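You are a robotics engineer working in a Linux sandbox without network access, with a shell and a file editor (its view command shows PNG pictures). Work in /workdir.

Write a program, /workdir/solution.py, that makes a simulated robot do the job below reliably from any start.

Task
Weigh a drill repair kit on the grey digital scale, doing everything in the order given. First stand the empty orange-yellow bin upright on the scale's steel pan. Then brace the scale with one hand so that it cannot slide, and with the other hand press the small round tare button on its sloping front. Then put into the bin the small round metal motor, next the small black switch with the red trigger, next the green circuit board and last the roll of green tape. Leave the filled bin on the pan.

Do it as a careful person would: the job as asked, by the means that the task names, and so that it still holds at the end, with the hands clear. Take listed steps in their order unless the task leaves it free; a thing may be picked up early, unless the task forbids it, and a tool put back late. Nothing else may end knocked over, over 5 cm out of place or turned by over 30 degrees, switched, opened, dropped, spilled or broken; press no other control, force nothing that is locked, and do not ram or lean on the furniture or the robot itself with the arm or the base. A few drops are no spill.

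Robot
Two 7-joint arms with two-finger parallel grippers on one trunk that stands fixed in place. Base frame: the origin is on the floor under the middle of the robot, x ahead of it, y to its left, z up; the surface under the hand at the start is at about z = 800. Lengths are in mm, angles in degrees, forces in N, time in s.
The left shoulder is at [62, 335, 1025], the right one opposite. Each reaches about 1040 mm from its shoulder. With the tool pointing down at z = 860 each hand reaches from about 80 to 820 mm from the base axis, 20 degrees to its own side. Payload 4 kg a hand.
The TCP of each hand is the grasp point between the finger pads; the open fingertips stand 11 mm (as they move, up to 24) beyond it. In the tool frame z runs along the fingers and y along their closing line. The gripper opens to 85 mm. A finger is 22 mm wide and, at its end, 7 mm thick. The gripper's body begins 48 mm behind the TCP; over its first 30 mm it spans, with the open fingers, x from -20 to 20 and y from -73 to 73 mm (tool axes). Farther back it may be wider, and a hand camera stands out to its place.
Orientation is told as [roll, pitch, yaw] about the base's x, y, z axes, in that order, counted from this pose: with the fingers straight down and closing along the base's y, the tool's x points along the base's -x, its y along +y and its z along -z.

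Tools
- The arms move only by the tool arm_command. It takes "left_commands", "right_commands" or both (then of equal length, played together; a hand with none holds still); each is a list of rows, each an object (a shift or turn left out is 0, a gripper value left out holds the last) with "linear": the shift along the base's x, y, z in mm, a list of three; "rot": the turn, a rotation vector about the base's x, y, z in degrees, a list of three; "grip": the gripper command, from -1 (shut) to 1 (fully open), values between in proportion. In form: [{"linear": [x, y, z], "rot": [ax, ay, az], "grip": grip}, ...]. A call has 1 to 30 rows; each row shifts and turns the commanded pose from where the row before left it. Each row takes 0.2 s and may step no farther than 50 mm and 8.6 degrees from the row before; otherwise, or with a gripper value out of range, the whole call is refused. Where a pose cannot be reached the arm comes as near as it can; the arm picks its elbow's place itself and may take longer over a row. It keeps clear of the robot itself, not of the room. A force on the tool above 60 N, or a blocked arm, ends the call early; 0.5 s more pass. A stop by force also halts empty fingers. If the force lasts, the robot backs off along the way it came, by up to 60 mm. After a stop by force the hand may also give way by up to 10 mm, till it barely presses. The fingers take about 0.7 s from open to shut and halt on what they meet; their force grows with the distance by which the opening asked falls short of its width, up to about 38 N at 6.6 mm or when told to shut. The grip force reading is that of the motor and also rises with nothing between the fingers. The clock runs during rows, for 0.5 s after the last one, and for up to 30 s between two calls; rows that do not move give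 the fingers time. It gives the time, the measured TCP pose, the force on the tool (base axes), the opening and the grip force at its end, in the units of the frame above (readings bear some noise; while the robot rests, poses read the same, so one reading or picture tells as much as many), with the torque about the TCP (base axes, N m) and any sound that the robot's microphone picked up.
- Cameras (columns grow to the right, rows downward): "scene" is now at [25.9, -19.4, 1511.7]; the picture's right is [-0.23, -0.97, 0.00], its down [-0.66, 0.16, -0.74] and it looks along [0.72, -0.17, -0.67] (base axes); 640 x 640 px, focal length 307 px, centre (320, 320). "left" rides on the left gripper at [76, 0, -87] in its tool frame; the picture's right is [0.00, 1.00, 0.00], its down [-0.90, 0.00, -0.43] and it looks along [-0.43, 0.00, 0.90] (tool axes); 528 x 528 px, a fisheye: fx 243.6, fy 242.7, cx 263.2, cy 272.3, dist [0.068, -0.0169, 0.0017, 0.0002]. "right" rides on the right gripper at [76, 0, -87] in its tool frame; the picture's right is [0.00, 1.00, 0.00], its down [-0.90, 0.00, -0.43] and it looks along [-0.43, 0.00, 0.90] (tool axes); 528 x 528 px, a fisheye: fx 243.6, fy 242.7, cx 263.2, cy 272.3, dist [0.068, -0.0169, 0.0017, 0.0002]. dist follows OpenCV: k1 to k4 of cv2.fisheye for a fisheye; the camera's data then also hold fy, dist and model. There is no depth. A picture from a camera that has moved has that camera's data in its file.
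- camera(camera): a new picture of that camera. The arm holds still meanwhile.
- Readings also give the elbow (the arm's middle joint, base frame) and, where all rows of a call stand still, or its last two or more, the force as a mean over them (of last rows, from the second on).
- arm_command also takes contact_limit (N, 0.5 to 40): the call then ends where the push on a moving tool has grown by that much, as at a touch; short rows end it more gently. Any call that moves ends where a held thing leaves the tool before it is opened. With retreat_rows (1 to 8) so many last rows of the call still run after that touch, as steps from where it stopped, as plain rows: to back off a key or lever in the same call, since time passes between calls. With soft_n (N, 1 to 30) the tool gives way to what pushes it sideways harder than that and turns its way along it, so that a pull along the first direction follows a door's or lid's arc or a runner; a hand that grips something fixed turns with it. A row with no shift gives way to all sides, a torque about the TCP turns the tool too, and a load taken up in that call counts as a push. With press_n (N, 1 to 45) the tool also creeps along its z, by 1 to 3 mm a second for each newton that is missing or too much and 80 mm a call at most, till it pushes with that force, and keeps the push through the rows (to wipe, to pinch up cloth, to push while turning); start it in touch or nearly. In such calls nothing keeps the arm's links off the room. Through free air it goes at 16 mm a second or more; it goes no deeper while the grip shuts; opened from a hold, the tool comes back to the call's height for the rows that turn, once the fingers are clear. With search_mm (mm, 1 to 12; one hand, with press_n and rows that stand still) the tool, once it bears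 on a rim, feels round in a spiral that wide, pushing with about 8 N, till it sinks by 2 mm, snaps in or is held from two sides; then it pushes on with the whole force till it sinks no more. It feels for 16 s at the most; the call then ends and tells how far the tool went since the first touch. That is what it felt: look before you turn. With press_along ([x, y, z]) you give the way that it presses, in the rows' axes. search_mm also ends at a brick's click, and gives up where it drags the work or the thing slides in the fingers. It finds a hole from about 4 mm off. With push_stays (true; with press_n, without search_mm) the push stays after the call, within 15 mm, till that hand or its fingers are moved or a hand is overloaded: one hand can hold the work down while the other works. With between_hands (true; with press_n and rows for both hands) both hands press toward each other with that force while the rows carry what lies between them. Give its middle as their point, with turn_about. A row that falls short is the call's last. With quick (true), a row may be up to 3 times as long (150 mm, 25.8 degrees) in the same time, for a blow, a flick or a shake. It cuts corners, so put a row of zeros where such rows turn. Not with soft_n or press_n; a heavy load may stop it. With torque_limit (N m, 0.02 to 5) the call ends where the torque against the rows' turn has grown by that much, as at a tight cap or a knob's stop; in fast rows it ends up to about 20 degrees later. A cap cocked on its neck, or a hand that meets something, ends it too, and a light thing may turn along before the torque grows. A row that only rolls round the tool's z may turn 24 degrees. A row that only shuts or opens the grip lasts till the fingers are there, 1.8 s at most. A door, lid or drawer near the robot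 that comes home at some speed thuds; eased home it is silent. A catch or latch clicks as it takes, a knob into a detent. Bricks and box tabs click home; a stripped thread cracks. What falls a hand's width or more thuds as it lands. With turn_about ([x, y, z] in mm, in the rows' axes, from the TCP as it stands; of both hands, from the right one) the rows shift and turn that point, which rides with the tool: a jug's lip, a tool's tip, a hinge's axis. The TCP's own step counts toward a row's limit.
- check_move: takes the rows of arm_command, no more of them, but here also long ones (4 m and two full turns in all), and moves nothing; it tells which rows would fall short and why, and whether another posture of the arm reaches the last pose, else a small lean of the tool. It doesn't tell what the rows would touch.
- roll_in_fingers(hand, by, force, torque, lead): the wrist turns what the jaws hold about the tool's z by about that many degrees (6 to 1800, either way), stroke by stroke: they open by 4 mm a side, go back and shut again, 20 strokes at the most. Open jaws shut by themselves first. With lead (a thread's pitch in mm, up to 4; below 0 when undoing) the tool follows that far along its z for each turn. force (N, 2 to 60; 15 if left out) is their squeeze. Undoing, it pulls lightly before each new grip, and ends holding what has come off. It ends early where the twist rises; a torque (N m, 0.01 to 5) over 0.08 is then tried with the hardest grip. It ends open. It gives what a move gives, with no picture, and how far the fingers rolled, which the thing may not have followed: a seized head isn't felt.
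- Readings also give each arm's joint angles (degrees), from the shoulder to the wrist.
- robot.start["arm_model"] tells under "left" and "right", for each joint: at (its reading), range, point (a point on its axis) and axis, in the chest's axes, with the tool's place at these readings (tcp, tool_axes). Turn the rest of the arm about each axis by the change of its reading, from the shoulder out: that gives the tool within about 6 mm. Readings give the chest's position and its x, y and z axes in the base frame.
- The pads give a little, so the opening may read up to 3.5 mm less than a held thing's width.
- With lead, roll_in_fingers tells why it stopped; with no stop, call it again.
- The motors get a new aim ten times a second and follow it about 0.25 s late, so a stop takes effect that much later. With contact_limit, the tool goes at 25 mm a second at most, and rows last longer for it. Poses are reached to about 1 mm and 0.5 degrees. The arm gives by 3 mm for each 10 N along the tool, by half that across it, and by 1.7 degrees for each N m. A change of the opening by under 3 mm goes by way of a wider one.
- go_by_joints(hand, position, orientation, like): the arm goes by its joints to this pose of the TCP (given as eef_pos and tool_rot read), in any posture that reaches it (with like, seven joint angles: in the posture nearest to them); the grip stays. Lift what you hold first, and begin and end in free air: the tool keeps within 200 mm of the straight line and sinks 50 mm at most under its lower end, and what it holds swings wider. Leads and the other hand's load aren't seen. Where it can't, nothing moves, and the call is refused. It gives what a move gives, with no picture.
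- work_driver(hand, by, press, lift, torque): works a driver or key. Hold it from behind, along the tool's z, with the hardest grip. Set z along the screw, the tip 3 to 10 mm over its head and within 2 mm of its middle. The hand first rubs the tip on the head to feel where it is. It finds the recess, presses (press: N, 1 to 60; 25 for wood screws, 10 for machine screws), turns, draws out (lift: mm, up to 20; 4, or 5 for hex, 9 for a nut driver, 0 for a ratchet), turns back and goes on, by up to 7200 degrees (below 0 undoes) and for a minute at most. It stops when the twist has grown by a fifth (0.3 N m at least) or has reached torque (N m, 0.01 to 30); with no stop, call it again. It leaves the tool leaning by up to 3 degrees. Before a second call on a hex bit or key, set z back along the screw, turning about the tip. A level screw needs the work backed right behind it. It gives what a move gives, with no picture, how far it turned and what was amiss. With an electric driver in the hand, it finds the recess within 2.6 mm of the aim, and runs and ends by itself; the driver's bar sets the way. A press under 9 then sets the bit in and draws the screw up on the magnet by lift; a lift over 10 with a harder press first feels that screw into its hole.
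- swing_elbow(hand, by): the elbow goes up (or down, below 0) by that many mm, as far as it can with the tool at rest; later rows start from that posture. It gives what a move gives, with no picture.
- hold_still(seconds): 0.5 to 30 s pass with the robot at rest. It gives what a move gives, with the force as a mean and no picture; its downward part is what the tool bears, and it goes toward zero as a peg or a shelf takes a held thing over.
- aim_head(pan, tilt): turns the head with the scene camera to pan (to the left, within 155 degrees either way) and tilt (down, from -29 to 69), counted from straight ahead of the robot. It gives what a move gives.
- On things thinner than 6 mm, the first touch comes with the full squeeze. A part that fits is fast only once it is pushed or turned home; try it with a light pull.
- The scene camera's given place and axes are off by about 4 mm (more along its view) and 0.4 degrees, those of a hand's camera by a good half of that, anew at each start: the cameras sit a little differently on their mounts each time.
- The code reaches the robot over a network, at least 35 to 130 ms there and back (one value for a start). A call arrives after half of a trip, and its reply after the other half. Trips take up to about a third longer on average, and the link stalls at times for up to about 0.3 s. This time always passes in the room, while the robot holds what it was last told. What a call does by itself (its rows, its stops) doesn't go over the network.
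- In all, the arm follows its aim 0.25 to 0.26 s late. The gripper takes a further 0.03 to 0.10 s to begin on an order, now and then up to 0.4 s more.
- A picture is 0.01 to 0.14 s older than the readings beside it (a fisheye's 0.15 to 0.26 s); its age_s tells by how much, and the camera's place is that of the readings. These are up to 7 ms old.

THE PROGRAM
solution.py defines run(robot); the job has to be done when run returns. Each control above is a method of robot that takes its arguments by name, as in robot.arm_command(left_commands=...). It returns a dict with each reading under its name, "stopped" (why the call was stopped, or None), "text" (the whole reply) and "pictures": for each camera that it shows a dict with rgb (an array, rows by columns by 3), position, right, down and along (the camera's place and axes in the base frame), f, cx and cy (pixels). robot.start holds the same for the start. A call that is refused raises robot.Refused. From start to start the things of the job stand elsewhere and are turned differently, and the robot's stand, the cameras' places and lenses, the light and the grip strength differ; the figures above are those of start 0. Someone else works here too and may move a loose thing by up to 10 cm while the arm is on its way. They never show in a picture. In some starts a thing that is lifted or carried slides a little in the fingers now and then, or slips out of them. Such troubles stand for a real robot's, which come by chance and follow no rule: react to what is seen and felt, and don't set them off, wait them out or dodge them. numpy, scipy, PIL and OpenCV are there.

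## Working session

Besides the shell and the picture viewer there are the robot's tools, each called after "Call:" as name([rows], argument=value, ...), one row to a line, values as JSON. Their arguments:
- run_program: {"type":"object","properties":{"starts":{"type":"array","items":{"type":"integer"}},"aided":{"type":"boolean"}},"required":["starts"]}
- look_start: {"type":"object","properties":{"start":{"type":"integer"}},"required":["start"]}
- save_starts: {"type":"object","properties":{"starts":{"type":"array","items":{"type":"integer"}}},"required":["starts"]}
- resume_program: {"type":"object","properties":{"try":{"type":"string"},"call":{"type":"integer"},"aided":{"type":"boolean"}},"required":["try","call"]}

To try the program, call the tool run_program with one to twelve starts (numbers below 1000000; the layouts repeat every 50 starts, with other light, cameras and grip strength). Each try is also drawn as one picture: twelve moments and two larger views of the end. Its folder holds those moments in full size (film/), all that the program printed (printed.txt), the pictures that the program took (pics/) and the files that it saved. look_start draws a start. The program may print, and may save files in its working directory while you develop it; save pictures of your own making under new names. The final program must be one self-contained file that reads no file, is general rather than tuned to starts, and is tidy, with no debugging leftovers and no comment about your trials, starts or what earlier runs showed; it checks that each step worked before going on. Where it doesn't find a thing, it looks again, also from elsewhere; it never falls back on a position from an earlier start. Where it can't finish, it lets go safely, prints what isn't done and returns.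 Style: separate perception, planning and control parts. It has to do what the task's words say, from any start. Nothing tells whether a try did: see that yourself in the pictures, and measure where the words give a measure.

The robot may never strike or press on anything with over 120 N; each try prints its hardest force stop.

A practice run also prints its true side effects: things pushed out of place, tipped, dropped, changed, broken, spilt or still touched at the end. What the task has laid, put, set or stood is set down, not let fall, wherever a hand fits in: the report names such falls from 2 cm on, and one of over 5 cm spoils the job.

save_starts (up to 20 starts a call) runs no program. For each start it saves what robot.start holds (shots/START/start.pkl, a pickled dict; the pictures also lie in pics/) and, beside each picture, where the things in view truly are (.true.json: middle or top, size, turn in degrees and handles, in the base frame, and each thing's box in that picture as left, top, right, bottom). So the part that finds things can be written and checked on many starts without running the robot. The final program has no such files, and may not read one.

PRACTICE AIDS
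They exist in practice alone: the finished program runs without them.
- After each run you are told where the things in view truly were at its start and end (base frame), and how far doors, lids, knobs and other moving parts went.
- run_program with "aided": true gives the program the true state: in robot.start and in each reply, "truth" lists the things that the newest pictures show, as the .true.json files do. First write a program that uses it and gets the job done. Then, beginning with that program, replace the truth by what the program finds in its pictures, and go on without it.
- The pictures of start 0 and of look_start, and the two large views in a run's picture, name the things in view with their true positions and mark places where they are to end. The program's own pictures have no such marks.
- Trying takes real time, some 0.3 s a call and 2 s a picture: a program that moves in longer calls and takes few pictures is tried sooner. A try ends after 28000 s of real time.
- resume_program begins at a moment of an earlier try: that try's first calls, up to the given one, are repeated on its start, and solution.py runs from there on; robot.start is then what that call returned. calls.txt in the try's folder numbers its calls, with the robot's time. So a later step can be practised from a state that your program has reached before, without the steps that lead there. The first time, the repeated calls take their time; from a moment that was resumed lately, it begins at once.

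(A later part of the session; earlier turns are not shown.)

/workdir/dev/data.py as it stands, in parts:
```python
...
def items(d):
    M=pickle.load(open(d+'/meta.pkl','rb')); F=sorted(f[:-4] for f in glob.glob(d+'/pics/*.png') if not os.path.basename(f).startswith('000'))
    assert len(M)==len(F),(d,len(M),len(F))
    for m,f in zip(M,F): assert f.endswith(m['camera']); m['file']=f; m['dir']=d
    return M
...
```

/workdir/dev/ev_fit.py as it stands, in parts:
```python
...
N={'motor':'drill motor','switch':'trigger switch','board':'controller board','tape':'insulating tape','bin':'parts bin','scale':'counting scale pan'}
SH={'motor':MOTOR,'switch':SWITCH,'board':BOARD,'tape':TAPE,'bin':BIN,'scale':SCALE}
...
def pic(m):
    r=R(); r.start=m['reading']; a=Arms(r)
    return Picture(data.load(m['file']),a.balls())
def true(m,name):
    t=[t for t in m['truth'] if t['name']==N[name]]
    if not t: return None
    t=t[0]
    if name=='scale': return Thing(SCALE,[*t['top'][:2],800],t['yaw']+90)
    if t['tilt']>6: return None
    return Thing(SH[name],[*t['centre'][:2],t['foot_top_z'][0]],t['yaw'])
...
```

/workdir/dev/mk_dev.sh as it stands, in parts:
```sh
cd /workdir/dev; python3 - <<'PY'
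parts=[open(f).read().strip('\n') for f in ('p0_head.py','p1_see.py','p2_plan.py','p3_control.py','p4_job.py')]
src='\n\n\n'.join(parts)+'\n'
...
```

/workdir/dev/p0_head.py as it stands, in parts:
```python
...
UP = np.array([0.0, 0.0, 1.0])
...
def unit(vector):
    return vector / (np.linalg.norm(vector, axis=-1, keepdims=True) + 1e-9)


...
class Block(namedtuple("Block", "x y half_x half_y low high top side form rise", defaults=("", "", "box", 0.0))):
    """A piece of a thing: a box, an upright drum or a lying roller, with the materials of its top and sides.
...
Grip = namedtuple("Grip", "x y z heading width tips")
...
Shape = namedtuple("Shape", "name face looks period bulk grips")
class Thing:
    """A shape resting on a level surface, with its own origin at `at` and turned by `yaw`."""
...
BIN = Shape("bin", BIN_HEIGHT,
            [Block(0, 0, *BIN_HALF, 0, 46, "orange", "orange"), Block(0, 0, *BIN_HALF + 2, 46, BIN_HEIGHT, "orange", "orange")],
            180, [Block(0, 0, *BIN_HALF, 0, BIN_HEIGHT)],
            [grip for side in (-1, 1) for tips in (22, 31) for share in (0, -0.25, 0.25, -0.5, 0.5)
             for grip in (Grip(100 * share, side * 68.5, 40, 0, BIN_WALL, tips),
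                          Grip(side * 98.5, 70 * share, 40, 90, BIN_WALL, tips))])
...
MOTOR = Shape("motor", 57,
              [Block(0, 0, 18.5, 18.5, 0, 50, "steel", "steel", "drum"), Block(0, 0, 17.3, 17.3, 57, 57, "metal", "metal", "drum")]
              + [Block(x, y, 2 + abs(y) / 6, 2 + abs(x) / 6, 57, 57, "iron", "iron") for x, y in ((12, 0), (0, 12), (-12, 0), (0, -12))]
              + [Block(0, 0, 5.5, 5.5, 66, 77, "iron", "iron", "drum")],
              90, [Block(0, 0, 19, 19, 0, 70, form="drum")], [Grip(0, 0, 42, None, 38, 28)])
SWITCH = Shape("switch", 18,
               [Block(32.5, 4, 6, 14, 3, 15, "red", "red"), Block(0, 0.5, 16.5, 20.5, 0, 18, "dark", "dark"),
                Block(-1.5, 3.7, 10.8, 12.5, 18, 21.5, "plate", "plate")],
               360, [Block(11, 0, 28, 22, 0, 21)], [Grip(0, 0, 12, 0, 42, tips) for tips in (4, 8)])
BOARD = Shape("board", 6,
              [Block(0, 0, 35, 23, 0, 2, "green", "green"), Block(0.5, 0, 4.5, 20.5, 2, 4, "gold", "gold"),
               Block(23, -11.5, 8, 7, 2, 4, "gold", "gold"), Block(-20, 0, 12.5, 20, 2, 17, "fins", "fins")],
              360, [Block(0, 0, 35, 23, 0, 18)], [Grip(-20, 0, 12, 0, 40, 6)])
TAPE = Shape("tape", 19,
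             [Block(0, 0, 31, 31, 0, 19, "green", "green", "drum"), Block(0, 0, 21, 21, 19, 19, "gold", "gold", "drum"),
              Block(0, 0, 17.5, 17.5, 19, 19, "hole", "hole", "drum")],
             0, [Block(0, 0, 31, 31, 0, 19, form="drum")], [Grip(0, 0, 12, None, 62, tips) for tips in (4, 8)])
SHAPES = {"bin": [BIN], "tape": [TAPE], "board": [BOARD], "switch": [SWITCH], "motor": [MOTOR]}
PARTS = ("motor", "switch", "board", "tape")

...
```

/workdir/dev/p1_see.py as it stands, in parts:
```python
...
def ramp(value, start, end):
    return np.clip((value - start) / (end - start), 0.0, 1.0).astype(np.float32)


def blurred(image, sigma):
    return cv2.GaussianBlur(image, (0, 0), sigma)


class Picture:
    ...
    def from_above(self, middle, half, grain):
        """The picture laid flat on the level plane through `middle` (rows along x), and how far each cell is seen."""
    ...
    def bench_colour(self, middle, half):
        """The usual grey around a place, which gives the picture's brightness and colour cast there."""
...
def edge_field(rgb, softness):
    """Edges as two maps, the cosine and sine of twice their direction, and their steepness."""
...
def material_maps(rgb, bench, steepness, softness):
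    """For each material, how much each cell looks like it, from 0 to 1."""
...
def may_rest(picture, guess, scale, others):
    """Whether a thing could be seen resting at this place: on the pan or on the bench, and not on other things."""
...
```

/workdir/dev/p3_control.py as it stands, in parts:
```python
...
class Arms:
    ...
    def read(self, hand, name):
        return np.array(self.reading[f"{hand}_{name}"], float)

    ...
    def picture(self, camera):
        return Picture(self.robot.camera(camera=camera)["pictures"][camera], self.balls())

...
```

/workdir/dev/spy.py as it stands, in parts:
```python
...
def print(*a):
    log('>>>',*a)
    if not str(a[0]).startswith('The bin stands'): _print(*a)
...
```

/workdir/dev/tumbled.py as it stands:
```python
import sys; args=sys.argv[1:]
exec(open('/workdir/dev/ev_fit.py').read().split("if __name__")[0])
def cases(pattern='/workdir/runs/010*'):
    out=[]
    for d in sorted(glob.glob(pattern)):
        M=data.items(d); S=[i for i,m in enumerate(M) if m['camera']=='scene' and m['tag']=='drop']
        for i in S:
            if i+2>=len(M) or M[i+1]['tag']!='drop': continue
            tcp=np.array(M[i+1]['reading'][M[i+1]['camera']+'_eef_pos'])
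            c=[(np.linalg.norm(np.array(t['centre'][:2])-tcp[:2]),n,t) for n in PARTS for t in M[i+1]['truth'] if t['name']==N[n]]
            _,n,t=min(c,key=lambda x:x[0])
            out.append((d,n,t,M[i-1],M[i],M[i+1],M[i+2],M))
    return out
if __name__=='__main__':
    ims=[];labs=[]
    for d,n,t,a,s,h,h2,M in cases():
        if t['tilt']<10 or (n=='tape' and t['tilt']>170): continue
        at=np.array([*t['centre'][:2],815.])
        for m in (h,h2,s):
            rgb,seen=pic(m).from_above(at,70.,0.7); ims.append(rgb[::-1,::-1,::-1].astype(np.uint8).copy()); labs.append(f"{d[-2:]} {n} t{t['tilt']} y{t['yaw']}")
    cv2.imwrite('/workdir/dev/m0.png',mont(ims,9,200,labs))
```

View /workdir/dev/m0.png

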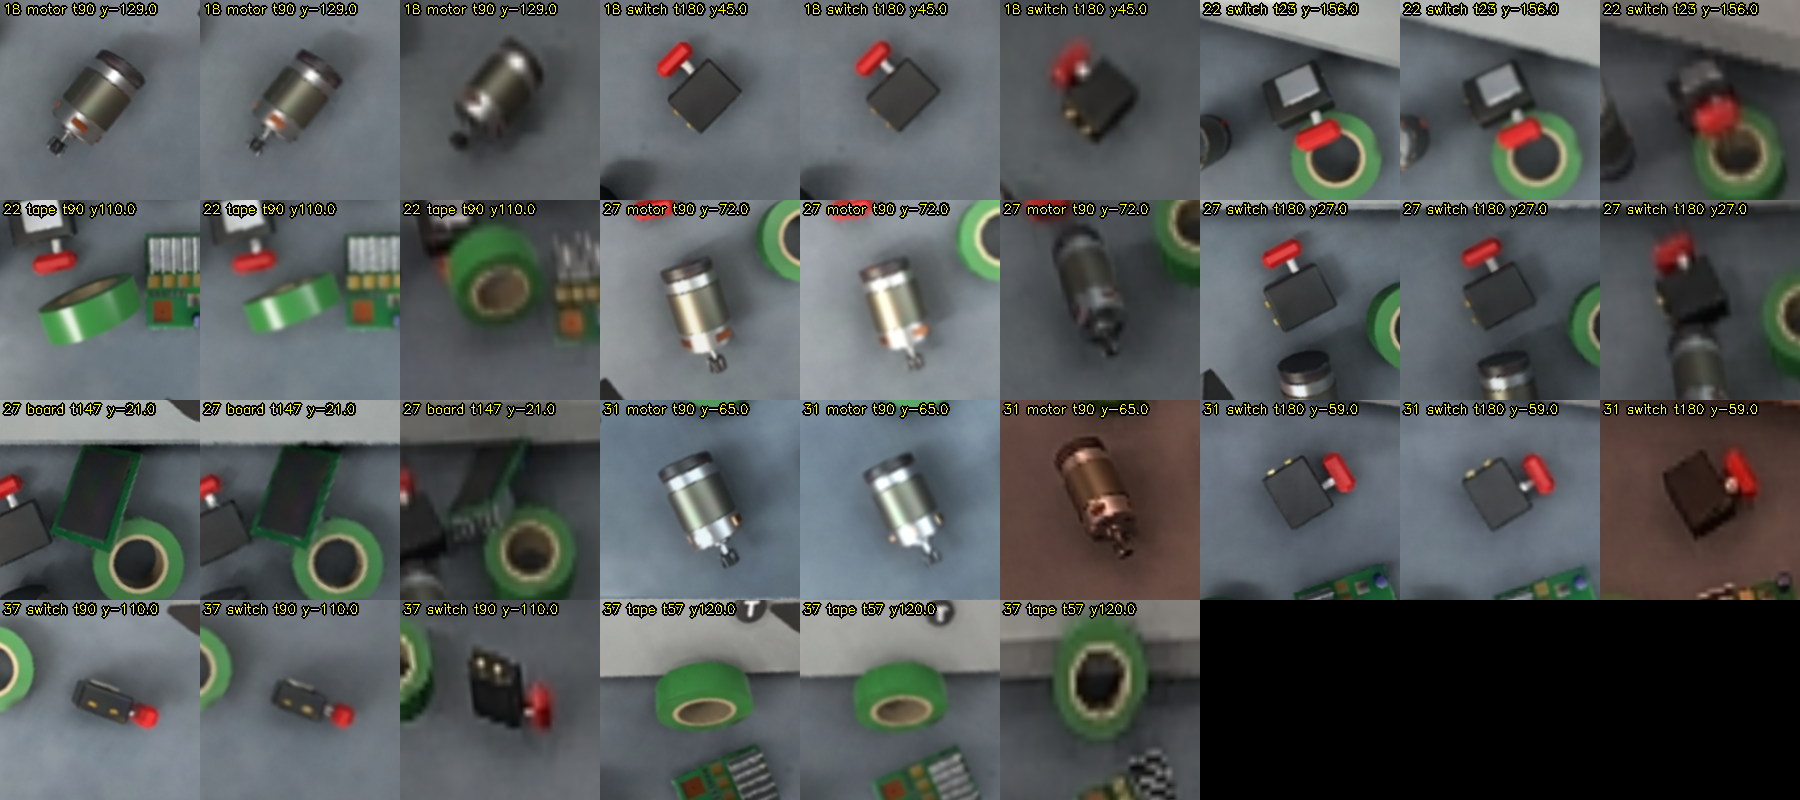

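```bash
cd /workdir/dev && python3 - <<'EOF'
def sub(f,a,b):
    s=open(f).read(); assert s.count(a)==1,(f,a,s.count(a)); open(f,'w').write(s.replace(a,b))
def between(f,a,b,new):
    s=open(f).read(); i=s.index(a); j=s.index(b,i) if b else len(s); open(f,'w').write(s[:i]+new+s[j:])
sub('p0_head.py','''SHAPES = {"bin": [BIN], "tape": [TAPE], "board": [BOARD], "switch": [SWITCH], "motor": [MOTOR]}
''','''
# The other ways in which the parts may come to rest after a fall.
MOTOR_LYING = Shape("motor", 19,
                    [Block(43, 0, 5.5, 5.5, 13.5, 24.5, "iron", "iron", "roller")]
                    + [Block(x, 0, half, 18.5, 0.5, 37.5, material, material, "roller")
                       for x, half, material in ((-25, 3.5, "iron"), (-18, 3.5, "metal"), (22, 6.5, "metal"))]
                    + [Block(0.5, 0, 15, 19, 19, 19, "steel", "steel")],
                    360, [Block(10, 0, 39, 19, 0, 38)], [Grip(0, 0, 19, 0, 38, tips) for tips in (5, 9)])
SWITCH_FLIPPED = SWITCH._replace(looks=[block._replace(y=-block.y) for block in SWITCH.looks[:2]])
SWITCH_ON_SIDE = Shape("switch", 30, [Block(32.5, 0, 6, 6, 7, 33, "red", "red"), Block(0, 0, 16.5, 9, 0, 42, "dark", "dark")],
                       360, [Block(11, 0, 28, 11, 0, 42)], [Grip(0, 0, 24, 0, 18, tips) for tips in (10, 20)])
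SWITCH_ON_END = Shape("switch", 40, [Block(0, 0, 21, 9, 0, 33, "dark", "dark"), Block(4, 0, 14, 6, 43, 55, "red", "red")],
                      360, [Block(0, 0, 21, 11, 0, 55)], [Grip(0, 0, 20, 0, 18, 8)])
BOARD_FLIPPED = Shape("board", 17, [Block(0, 0, 35, 23, 14, 17, "green", "green"), Block(0, 0, 31, 19, 17, 17, "dark", "dark")],
                      180, [Block(0, 0, 35, 23, 0, 20)], [Grip(0, 0, 14, 0, 46, 4)])
BOARD_ON_EDGE = Shape("board", 30, [Block(0, -8, 35, 1.5, 0, 46, "green", "green"), Block(0, 1, 25, 7, 3, 43, "fins", "fins")],
                      360, [Block(0, 0, 35, 10, 0, 46)], [Grip(0, 0, 26, 0, 18, 14)])
TAPE_ON_EDGE = Shape("tape", 31, [Block(0, 0, 9.5, 31, 0, 62, "green", "green", "roller")],
                     180, [Block(0, 0, 11, 31, 0, 62)], [Grip(0, 0, 38, 90, 19, 22)])

SHAPES = {"bin": [BIN], "tape": [TAPE, TAPE_ON_EDGE], "board": [BOARD, BOARD_FLIPPED, BOARD_ON_EDGE],
          "switch": [SWITCH, SWITCH_FLIPPED, SWITCH_ON_SIDE, SWITCH_ON_END], "motor": [MOTOR, MOTOR_LYING]}
''')
EOF
cat > ev_lump.py <<'EOF'
import sys
exec(open('/workdir/dev/tumbled.py').read().split("if __name__=='__main__':\n    ims")[0])
def lumps(picture, middle, radius, bench, show=False):
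    grain = 3.0
    rgb, seen = picture.from_above(middle + 20 * UP, radius + 60, grain)
    edges, steepness = edge_field(rgb, 1.0)
    strong = ramp(steepness, 0.015, 0.07) * cv2.erode(seen, np.ones((5, 5), np.uint8))
    aligned = np.linalg.norm(blurred(unit(edges) * strong[..., None], 6.0), axis=2)
    calm = blurred(material_maps(rgb, bench, steepness, 1.0)["bench"] * seen, 18.0) / (blurred(seen, 18.0) + 0.05)
    score = (blurred(strong, 6.0) - aligned) * calm ** 2
    if show: return np.hstack([rgb[...,::-1].astype(np.uint8),cv2.cvtColor(np.clip(score*1500,0,255).astype(np.uint8),cv2.COLOR_GRAY2BGR)])
    peaks = np.argwhere((score == cv2.dilate(score, np.ones((13, 13), np.uint8))) & (score > 0.005))
    shifts = grain * (peaks[np.argsort(-score[tuple(peaks.T)])] - len(score) // 2)
    return [middle + [*shift, 0.0] for shift in shifts if np.hypot(*shift) < radius]
MID=np.array([560.,50,800])
def rank(m,n,sc,at,others):
    p=pic(m); L=lumps(p,MID,680,p.bench_colour(MID,680))
    L=[l for l in L if may_rest(p,Thing(MOTOR,l,0),sc,others)]
    d=[np.linalg.norm((l-at)[:2]) for l in L]; i=[k for k,x in enumerate(d) if x<45]
    return f'{i[0]}({d[i[0]]:.0f})' if i else f'-({min(d+[999]):.0f})'
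def known(m,n):
    out=[]
    for k in SH:
        t=[t for t in m['truth'] if t['name']==N[k]]
        if k not in(n,'scale') and t: out.append(Thing(SH[k],[*t[0]['centre'][:2],800],t[0]['yaw']))
    return out
if __name__=='__main__':
    for d,n,t,a,s,h,h2,M in cases():
        if t['tilt']<10 and n!='motor': continue
        sc=true(M[0],'scale'); at=np.array(t['centre'])
        print(d[-2:],n,t['tilt'],[rank(m,n,sc,at,known(s,n)) for m in (a,s,h,h2)])
    o=[]
    for d in sorted(glob.glob('/workdir/runs/00[789]*')):
        M=data.items(d); m=M[0]; t=true(m,'motor')
        if t: o.append(d.split('start')[1]+':'+rank(m,'motor',true(m,'scale'),t.at,known(m,'motor')))
    print(o)
EOF
export OMP_NUM_THREADS=1 OPENBLAS_NUM_THREADS=1; time python3 ev_lump.py
```

```text
17 motor 0 ['0(1)', '2(6)', '0(9)', '0(6)']
17 tape 180 ['2(12)', '5(14)', '0(11)', '0(5)']
18 motor 90 ['1(33)', '3(33)', '0(29)', '0(30)']
18 switch 180 ['0(25)', '4(16)', '0(21)', '3(22)']
18 tape 180 ['3(19)', '1(5)', '0(16)', '1(8)']
22 motor 0 ['0(5)', '3(12)', '1(7)', '2(8)']
22 switch 23 ['-(187)', '-(219)', '-(118)', '-(201)']
22 tape 90 ['0(14)', '10(13)', '0(24)', '1(15)']
27 motor 90 ['0(21)', '3(24)', '0(19)', '0(19)']
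27 switch 180 ['-(187)', '8(32)', '0(32)', '0(28)']
27 board 147 ['4(41)', '-(85)', '3(41)', '-(188)']
31 motor 90 ['5(39)', '5(36)', '0(21)', '0(21)']
31 switch 180 ['0(30)', '6(24)', '2(28)', '0(27)']
37 motor 0 ['0(2)', '2(21)', '0(5)', '0(3)']
37 switch 90 ['0(25)', '2(29)', '0(24)', '1(28)']
37 tape 57 ['-(225)', '7(17)', '2(27)', '2(27)']
['0:1(11)', '1:3(24)', '2:-(91)', '3:3(18)', '10:2(9)', '11:11(23)', '12:2(18)', '13:3(13)', '14:2(26)', '15:2(12)', '16:3(4)', '4:2(2)', '5:0(32)', '6:0(17)', '7:2(13)', '9:8(16)', '10:2(6)', '2:-(91)', '21:2(17)', '8:1(24)']
real	0m37.153s
user	0m33.839s
sys	0m3.217s
```

```bash
cd /workdir && wc -l dev/p*.py dev/spy.py && cat dev/mk_dev.sh && cat dev/p0_head.py
```

```text
  223 dev/p0_head.py
  353 dev/p1_see.py
   18 dev/p1_truth.py
  393 dev/p2_plan.py
  121 dev/p3_control.py
  469 dev/p4_job.py
   66 dev/spy.py
 1643 total
cd /workdir/dev; python3 - <<'PY'
parts=[open(f).read().strip('\n') for f in ('p0_head.py','p1_see.py','p2_plan.py','p3_control.py','p4_job.py')]
src='\n\n\n'.join(parts)+'\n'
open('../solution.py','w').write(src+open('spy.py').read())
PY
python3 -m py_compile ../solution.py && echo built
"""Weighs a drill repair kit: bin on the pan, tare with the scale braced, four parts into the bin.

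Lengths are in mm, angles in degrees, forces in N; places are in the robot's base frame.
The file has five parts: models of the things, perception, planning, control and the job.
"""
import itertools
from collections import namedtuple

import cv2
import numpy as np
from scipy.optimize import minimize
from scipy.spatial.transform import Rotation, Slerp

# =====================================================================================
# Models: geometry of the things and of the robot
# =====================================================================================

TABLE = 800.0
UP = np.array([0.0, 0.0, 1.0])
HANDS = ("left", "right")
SIDE = {"left": 1.0, "right": -1.0}


def wrap(angle):
    return (angle + 180.0) % 360.0 - 180.0


def unit(vector):
    return vector / (np.linalg.norm(vector, axis=-1, keepdims=True) + 1e-9)


def level(heading):
    """Horizontal unit vector(s) with that heading."""
    angle = np.radians(heading)
    return np.stack([np.cos(angle), np.sin(angle), np.zeros_like(angle)], axis=-1)


def turned(points, yaw):
    """Points turned about the vertical."""
    points = np.asarray(points, float)
    return (points[..., :1] * level(yaw) + points[..., 1:2] * level(np.add(yaw, 90.0))
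            + points[..., 2:] * UP)


def tool_axes(heading, tilt):
    """Tool axes (as columns): the camera's side faces `heading` and the fingers lean that way by `tilt`."""
    heading, tilt = np.broadcast_arrays(np.asarray(heading, float), np.radians(tilt))
    ahead, cos, sin = level(heading), np.cos(tilt)[..., None], np.sin(tilt)[..., None]
    x, z = ahead * cos + UP * sin, ahead * sin - UP * cos
    return np.stack([x, np.cross(z, x), z], axis=-1)


ToolPose = namedtuple("ToolPose", "at heading tilt")


class Block(namedtuple("Block", "x y half_x half_y low high top side form rise", defaults=("", "", "box", 0.0))):
    """A piece of a thing: a box, an upright drum or a lying roller, with the materials of its top and sides.

    The top of a box may rise along x; `high` is then its height at the upper end.
    """

    def rings(self):
        """The two end outlines whose hull is the block."""
        if self.form == "box":
            across = np.array([[1.0, 1.0], [-1.0, 1.0], [-1.0, -1.0], [1.0, -1.0]])
        else:
            across = level(np.arange(0.0, 360.0, 15.0))[:, :2]
        one = np.ones(len(across))
        if self.form == "roller":
            middle, radius = (self.low + self.high) / 2, (self.high - self.low) / 2
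            return [np.column_stack([one * (self.x + end * self.half_x), self.y + across[:, 0] * self.half_y,
                                     middle + across[:, 1] * radius]) for end in (-1, 1)]
        flat = across * [self.half_x, self.half_y] + [self.x, self.y]
        top = self.high + self.rise * self.half_x * (across[:, 0] - 1)
        return [np.column_stack([flat, z]) for z in (np.minimum(self.low, top), top)]


# Where the fingers take a thing: the point between the pads, the heading of the hand (None: any),
# the width there and how high the fingertips stay above the surface under the thing.
Grip = namedtuple("Grip", "x y z heading width tips")

# One way in which a thing can rest: the height of its main face, what it looks like (from the bottom up),
# the turn after which it looks the same again (0: any), the room it takes and where to grip it.
Shape = namedtuple("Shape", "name face looks period bulk grips")


class Thing:
    """A shape resting on a level surface, with its own origin at `at` and turned by `yaw`."""

    def __init__(self, shape, at, yaw, score=0.0):
        self.shape, self.at, self.yaw, self.score = shape, np.array(at, float), float(wrap(yaw)), score

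    def to_base(self, points):
        return self.at + turned(points, self.yaw)

    def to_own(self, points):
        return turned(np.asarray(points, float) - self.at, -self.yaw)

    def moved_with(self, before, after):
        """The thing as it stands when what carries it has moved from `before` to `after`."""
        return Thing(self.shape, after.to_base(before.to_own(self.at)), self.yaw + after.yaw - before.yaw)

    def on_bench(self):
        return self.at[2] < TABLE + PAN_HEIGHT / 2

    def prisms(self, blocks=None):
        """Blocks as rows of x, y, yaw, half sizes, corner radius, rise and top in the base frame."""
        return np.array([[*self.to_base([b.x, b.y, 0.0])[:2], self.yaw, b.half_x, b.half_y,
                          b.half_x if b.form == "drum" else 0.0, b.rise, self.at[2] + b.high]
                         for b in (self.shape.bulk if blocks is None else blocks)])


BIN_HALF, BIN_HEIGHT, BIN_WALL = np.array([100.0, 70.0]), 50.0, 3.0
BIN = Shape("bin", BIN_HEIGHT,
            [Block(0, 0, *BIN_HALF, 0, 46, "orange", "orange"), Block(0, 0, *BIN_HALF + 2, 46, BIN_HEIGHT, "orange", "orange")],
            180, [Block(0, 0, *BIN_HALF, 0, BIN_HEIGHT)],
            [grip for side in (-1, 1) for tips in (22, 31) for share in (0, -0.25, 0.25, -0.5, 0.5)
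             for grip in (Grip(100 * share, side * 68.5, 40, 0, BIN_WALL, tips),
                          Grip(side * 98.5, 70 * share, 40, 90, BIN_WALL, tips))])


def bin_walls(height, thickness, margin=0.0):
    """The bin's two short walls and its two long ones, thickened outward and moved inward by a margin."""
    x, y = BIN_HALF - BIN_WALL - margin + thickness / 2
    return ([Block(side * x, 0, thickness / 2, y + thickness / 2, 0, height) for side in (-1, 1)]
            + [Block(0, side * y, x + thickness / 2, thickness / 2, 0, height) for side in (-1, 1)])


MOTOR = Shape("motor", 57,
              [Block(0, 0, 18.5, 18.5, 0, 50, "steel", "steel", "drum"), Block(0, 0, 17.3, 17.3, 57, 57, "metal", "metal", "drum")]
              + [Block(x, y, 2 + abs(y) / 6, 2 + abs(x) / 6, 57, 57, "iron", "iron") for x, y in ((12, 0), (0, 12), (-12, 0), (0, -12))]
              + [Block(0, 0, 5.5, 5.5, 66, 77, "iron", "iron", "drum")],
              90, [Block(0, 0, 19, 19, 0, 70, form="drum")], [Grip(0, 0, 42, None, 38, 28)])
SWITCH = Shape("switch", 18,
               [Block(32.5, 4, 6, 14, 3, 15, "red", "red"), Block(0, 0.5, 16.5, 20.5, 0, 18, "dark", "dark"),
                Block(-1.5, 3.7, 10.8, 12.5, 18, 21.5, "plate", "plate")],
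               360, [Block(11, 0, 28, 22, 0, 21)], [Grip(0, 0, 12, 0, 42, tips) for tips in (4, 8)])
BOARD = Shape("board", 6,
              [Block(0, 0, 35, 23, 0, 2, "green", "green"), Block(0.5, 0, 4.5, 20.5, 2, 4, "gold", "gold"),
               Block(23, -11.5, 8, 7, 2, 4, "gold", "gold"), Block(-20, 0, 12.5, 20, 2, 17, "fins", "fins")],
              360, [Block(0, 0, 35, 23, 0, 18)], [Grip(-20, 0, 12, 0, 40, 6)])
TAPE = Shape("tape", 19,
             [Block(0, 0, 31, 31, 0, 19, "green", "green", "drum"), Block(0, 0, 21, 21, 19, 19, "gold", "gold", "drum"),
              Block(0, 0, 17.5, 17.5, 19, 19, "hole", "hole", "drum")],
             0, [Block(0, 0, 31, 31, 0, 19, form="drum")], [Grip(0, 0, 12, None, 62, tips) for tips in (4, 8)])

# The other ways in which the parts may come to rest after a fall.
MOTOR_LYING = Shape("motor", 19,
                    [Block(43, 0, 5.5, 5.5, 13.5, 24.5, "iron", "iron", "roller")]
                    + [Block(x, 0, half, 18.5, 0.5, 37.5, material, material, "roller")
                       for x, half, material in ((-25, 3.5, "iron"), (-18, 3.5, "metal"), (22, 6.5, "metal"))]
                    + [Block(0.5, 0, 15, 19, 19, 19, "steel", "steel")],
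                    360, [Block(10, 0, 39, 19, 0, 38)], [Grip(0, 0, 19, 0, 38, tips) for tips in (5, 9)])
SWITCH_FLIPPED = SWITCH._replace(looks=[block._replace(y=-block.y) for block in SWITCH.looks[:2]])
SWITCH_ON_SIDE = Shape("switch", 30, [Block(32.5, 0, 6, 6, 7, 33, "red", "red"), Block(0, 0, 16.5, 9, 0, 42, "dark", "dark")],
                       360, [Block(11, 0, 28, 11, 0, 42)], [Grip(0, 0, 24, 0, 18, tips) for tips in (10, 20)])
SWITCH_ON_END = Shape("switch", 40, [Block(0, 0, 21, 9, 0, 33, "dark", "dark"), Block(4, 0, 14, 6, 43, 55, "red", "red")],
                      360, [Block(0, 0, 21, 11, 0, 55)], [Grip(0, 0, 20, 0, 18, 8)])
BOARD_FLIPPED = Shape("board", 17, [Block(0, 0, 35, 23, 14, 17, "green", "green"), Block(0, 0, 31, 19, 17, 17, "dark", "dark")],
                      180, [Block(0, 0, 35, 23, 0, 20)], [Grip(0, 0, 14, 0, 46, 4)])
BOARD_ON_EDGE = Shape("board", 30, [Block(0, -8, 35, 1.5, 0, 46, "green", "green"), Block(0, 1, 25, 7, 3, 43, "fins", "fins")],
                      360, [Block(0, 0, 35, 10, 0, 46)], [Grip(0, 0, 26, 0, 18, 14)])
TAPE_ON_EDGE = Shape("tape", 31, [Block(0, 0, 9.5, 31, 0, 62, "green", "green", "roller")],
                     180, [Block(0, 0, 11, 31, 0, 62)], [Grip(0, 0, 38, 90, 19, 22)])

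SHAPES = {"bin": [BIN], "tape": [TAPE, TAPE_ON_EDGE], "board": [BOARD, BOARD_FLIPPED, BOARD_ON_EDGE],
          "switch": [SWITCH, SWITCH_FLIPPED, SWITCH_ON_SIDE, SWITCH_ON_END], "motor": [MOTOR, MOTOR_LYING]}
PARTS = ("motor", "switch", "board", "tape")

# The scale's own frame lies on the table under the pan's middle; x points to its back, y to its left.
PAN_HALF, PAN_HEIGHT = np.array([114.0, 158.0]), 105.0
SLOPE = np.radians(31.0)
BUTTON = np.array([-165.0, -60.0, 66.0])
BUTTON_AXIS = np.array([np.sin(SLOPE), 0.0, -np.cos(SLOPE)])
DIGITS = np.array([120.0, 0.0, 381.0])
HOUSING = [Block(0, 0, 120, 150, 12, 88, "paint", "shade"), Block(-160, 0, 40, 150, 12, 88, "paint", "shade", rise=np.tan(SLOPE))]
PAN = Block(0, 0, *PAN_HALF, 98, PAN_HEIGHT, "pan", "pan")
MAST = [Block(137, 0, 13, 13, 88, 330, "paint", "paint", "drum"), Block(140, 0, 24, 88, 320, 420)]
SCALE = Shape("scale", PAN_HEIGHT, HOUSING + [MAST[0]._replace(high=150), PAN], 360, [PAN] + HOUSING, [])
KEY = Shape("button", BUTTON[2], [Block(2.5, 0, 8, 8.5, 68, 71, "iron", "iron", "drum", np.tan(SLOPE))], 360, [], [])


def size_of(shape):
    return max(max(abs(block.x) + block.half_x, abs(block.y) + block.half_y) for block in shape.looks)


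def is_round(shape):
    return shape.bulk[0].form == "drum"


def slope_point(x, y):
    """The point of the scale's sloping front above (x, y), in the scale's frame."""
    return np.array([x, y, 40.0 + (x + 200.0) * np.tan(SLOPE)])


UPPER_ARM, FOREARM, HAND_LENGTH, FULL_OPENING = 420.8, 314.3, 309.5, 85.0


def shoulder(hand):
    return np.array([62.0, 332.0 * SIDE[hand], 1025.0])


def tip_reach(opening):
    """How far the fingertips stand beyond the TCP."""
    return np.sqrt(57.15 ** 2 - (opening / 2 - 4.9) ** 2) - 32.5


def hand_balls(opening):
    """The hand up to the wrist as balls in the tool frame: rows of x, y, z and radius."""
    tip, pad = tip_reach(opening), opening / 2
    knuckle_y, knuckle_z = np.interp(opening, [0, 50, 85], [55, 62, 62]), np.interp(opening, [0, 85], [-60, -86])
    rods = [((0, 0, -120), (0, 0, -200), 39, 4), ((0, 0, -225), (0, 0, -HAND_LENGTH), 47, 3),
            ((0, -22, -68), (0, 22, -68), 20, 3), ((0, -22, -90), (0, 22, -90), 21, 3),
            ((58, 0, -112), (82, 0, -99), 22, 2), ((68, -30, -154), (68, 30, -154), 18, 4)]
    for s, f in itertools.product((-1, 1), (-1, 1)):
        rods += [((s * 8, f * (pad + 3.5), tip - 3), (s * 8, f * (pad + 3.5), tip - 36), 3.5, 6),
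                 ((s * 4, f * (pad + 6.5), tip - 11), (s * 4, f * (pad + 6.5), tip - 40), 6, 4),
                 ((s * 6, f * (pad + 24), tip - 48), (s * 6, f * knuckle_y, knuckle_z), 7.5, 7),
                 ((s * 12.5, f * (pad + 8), tip - 50), (s * 12.5, f * 13, -77), 7, 5)]
    return np.vstack([np.column_stack([np.linspace(a, b, count), np.full(count, radius)])
                      for a, b, radius, count in rods])
```

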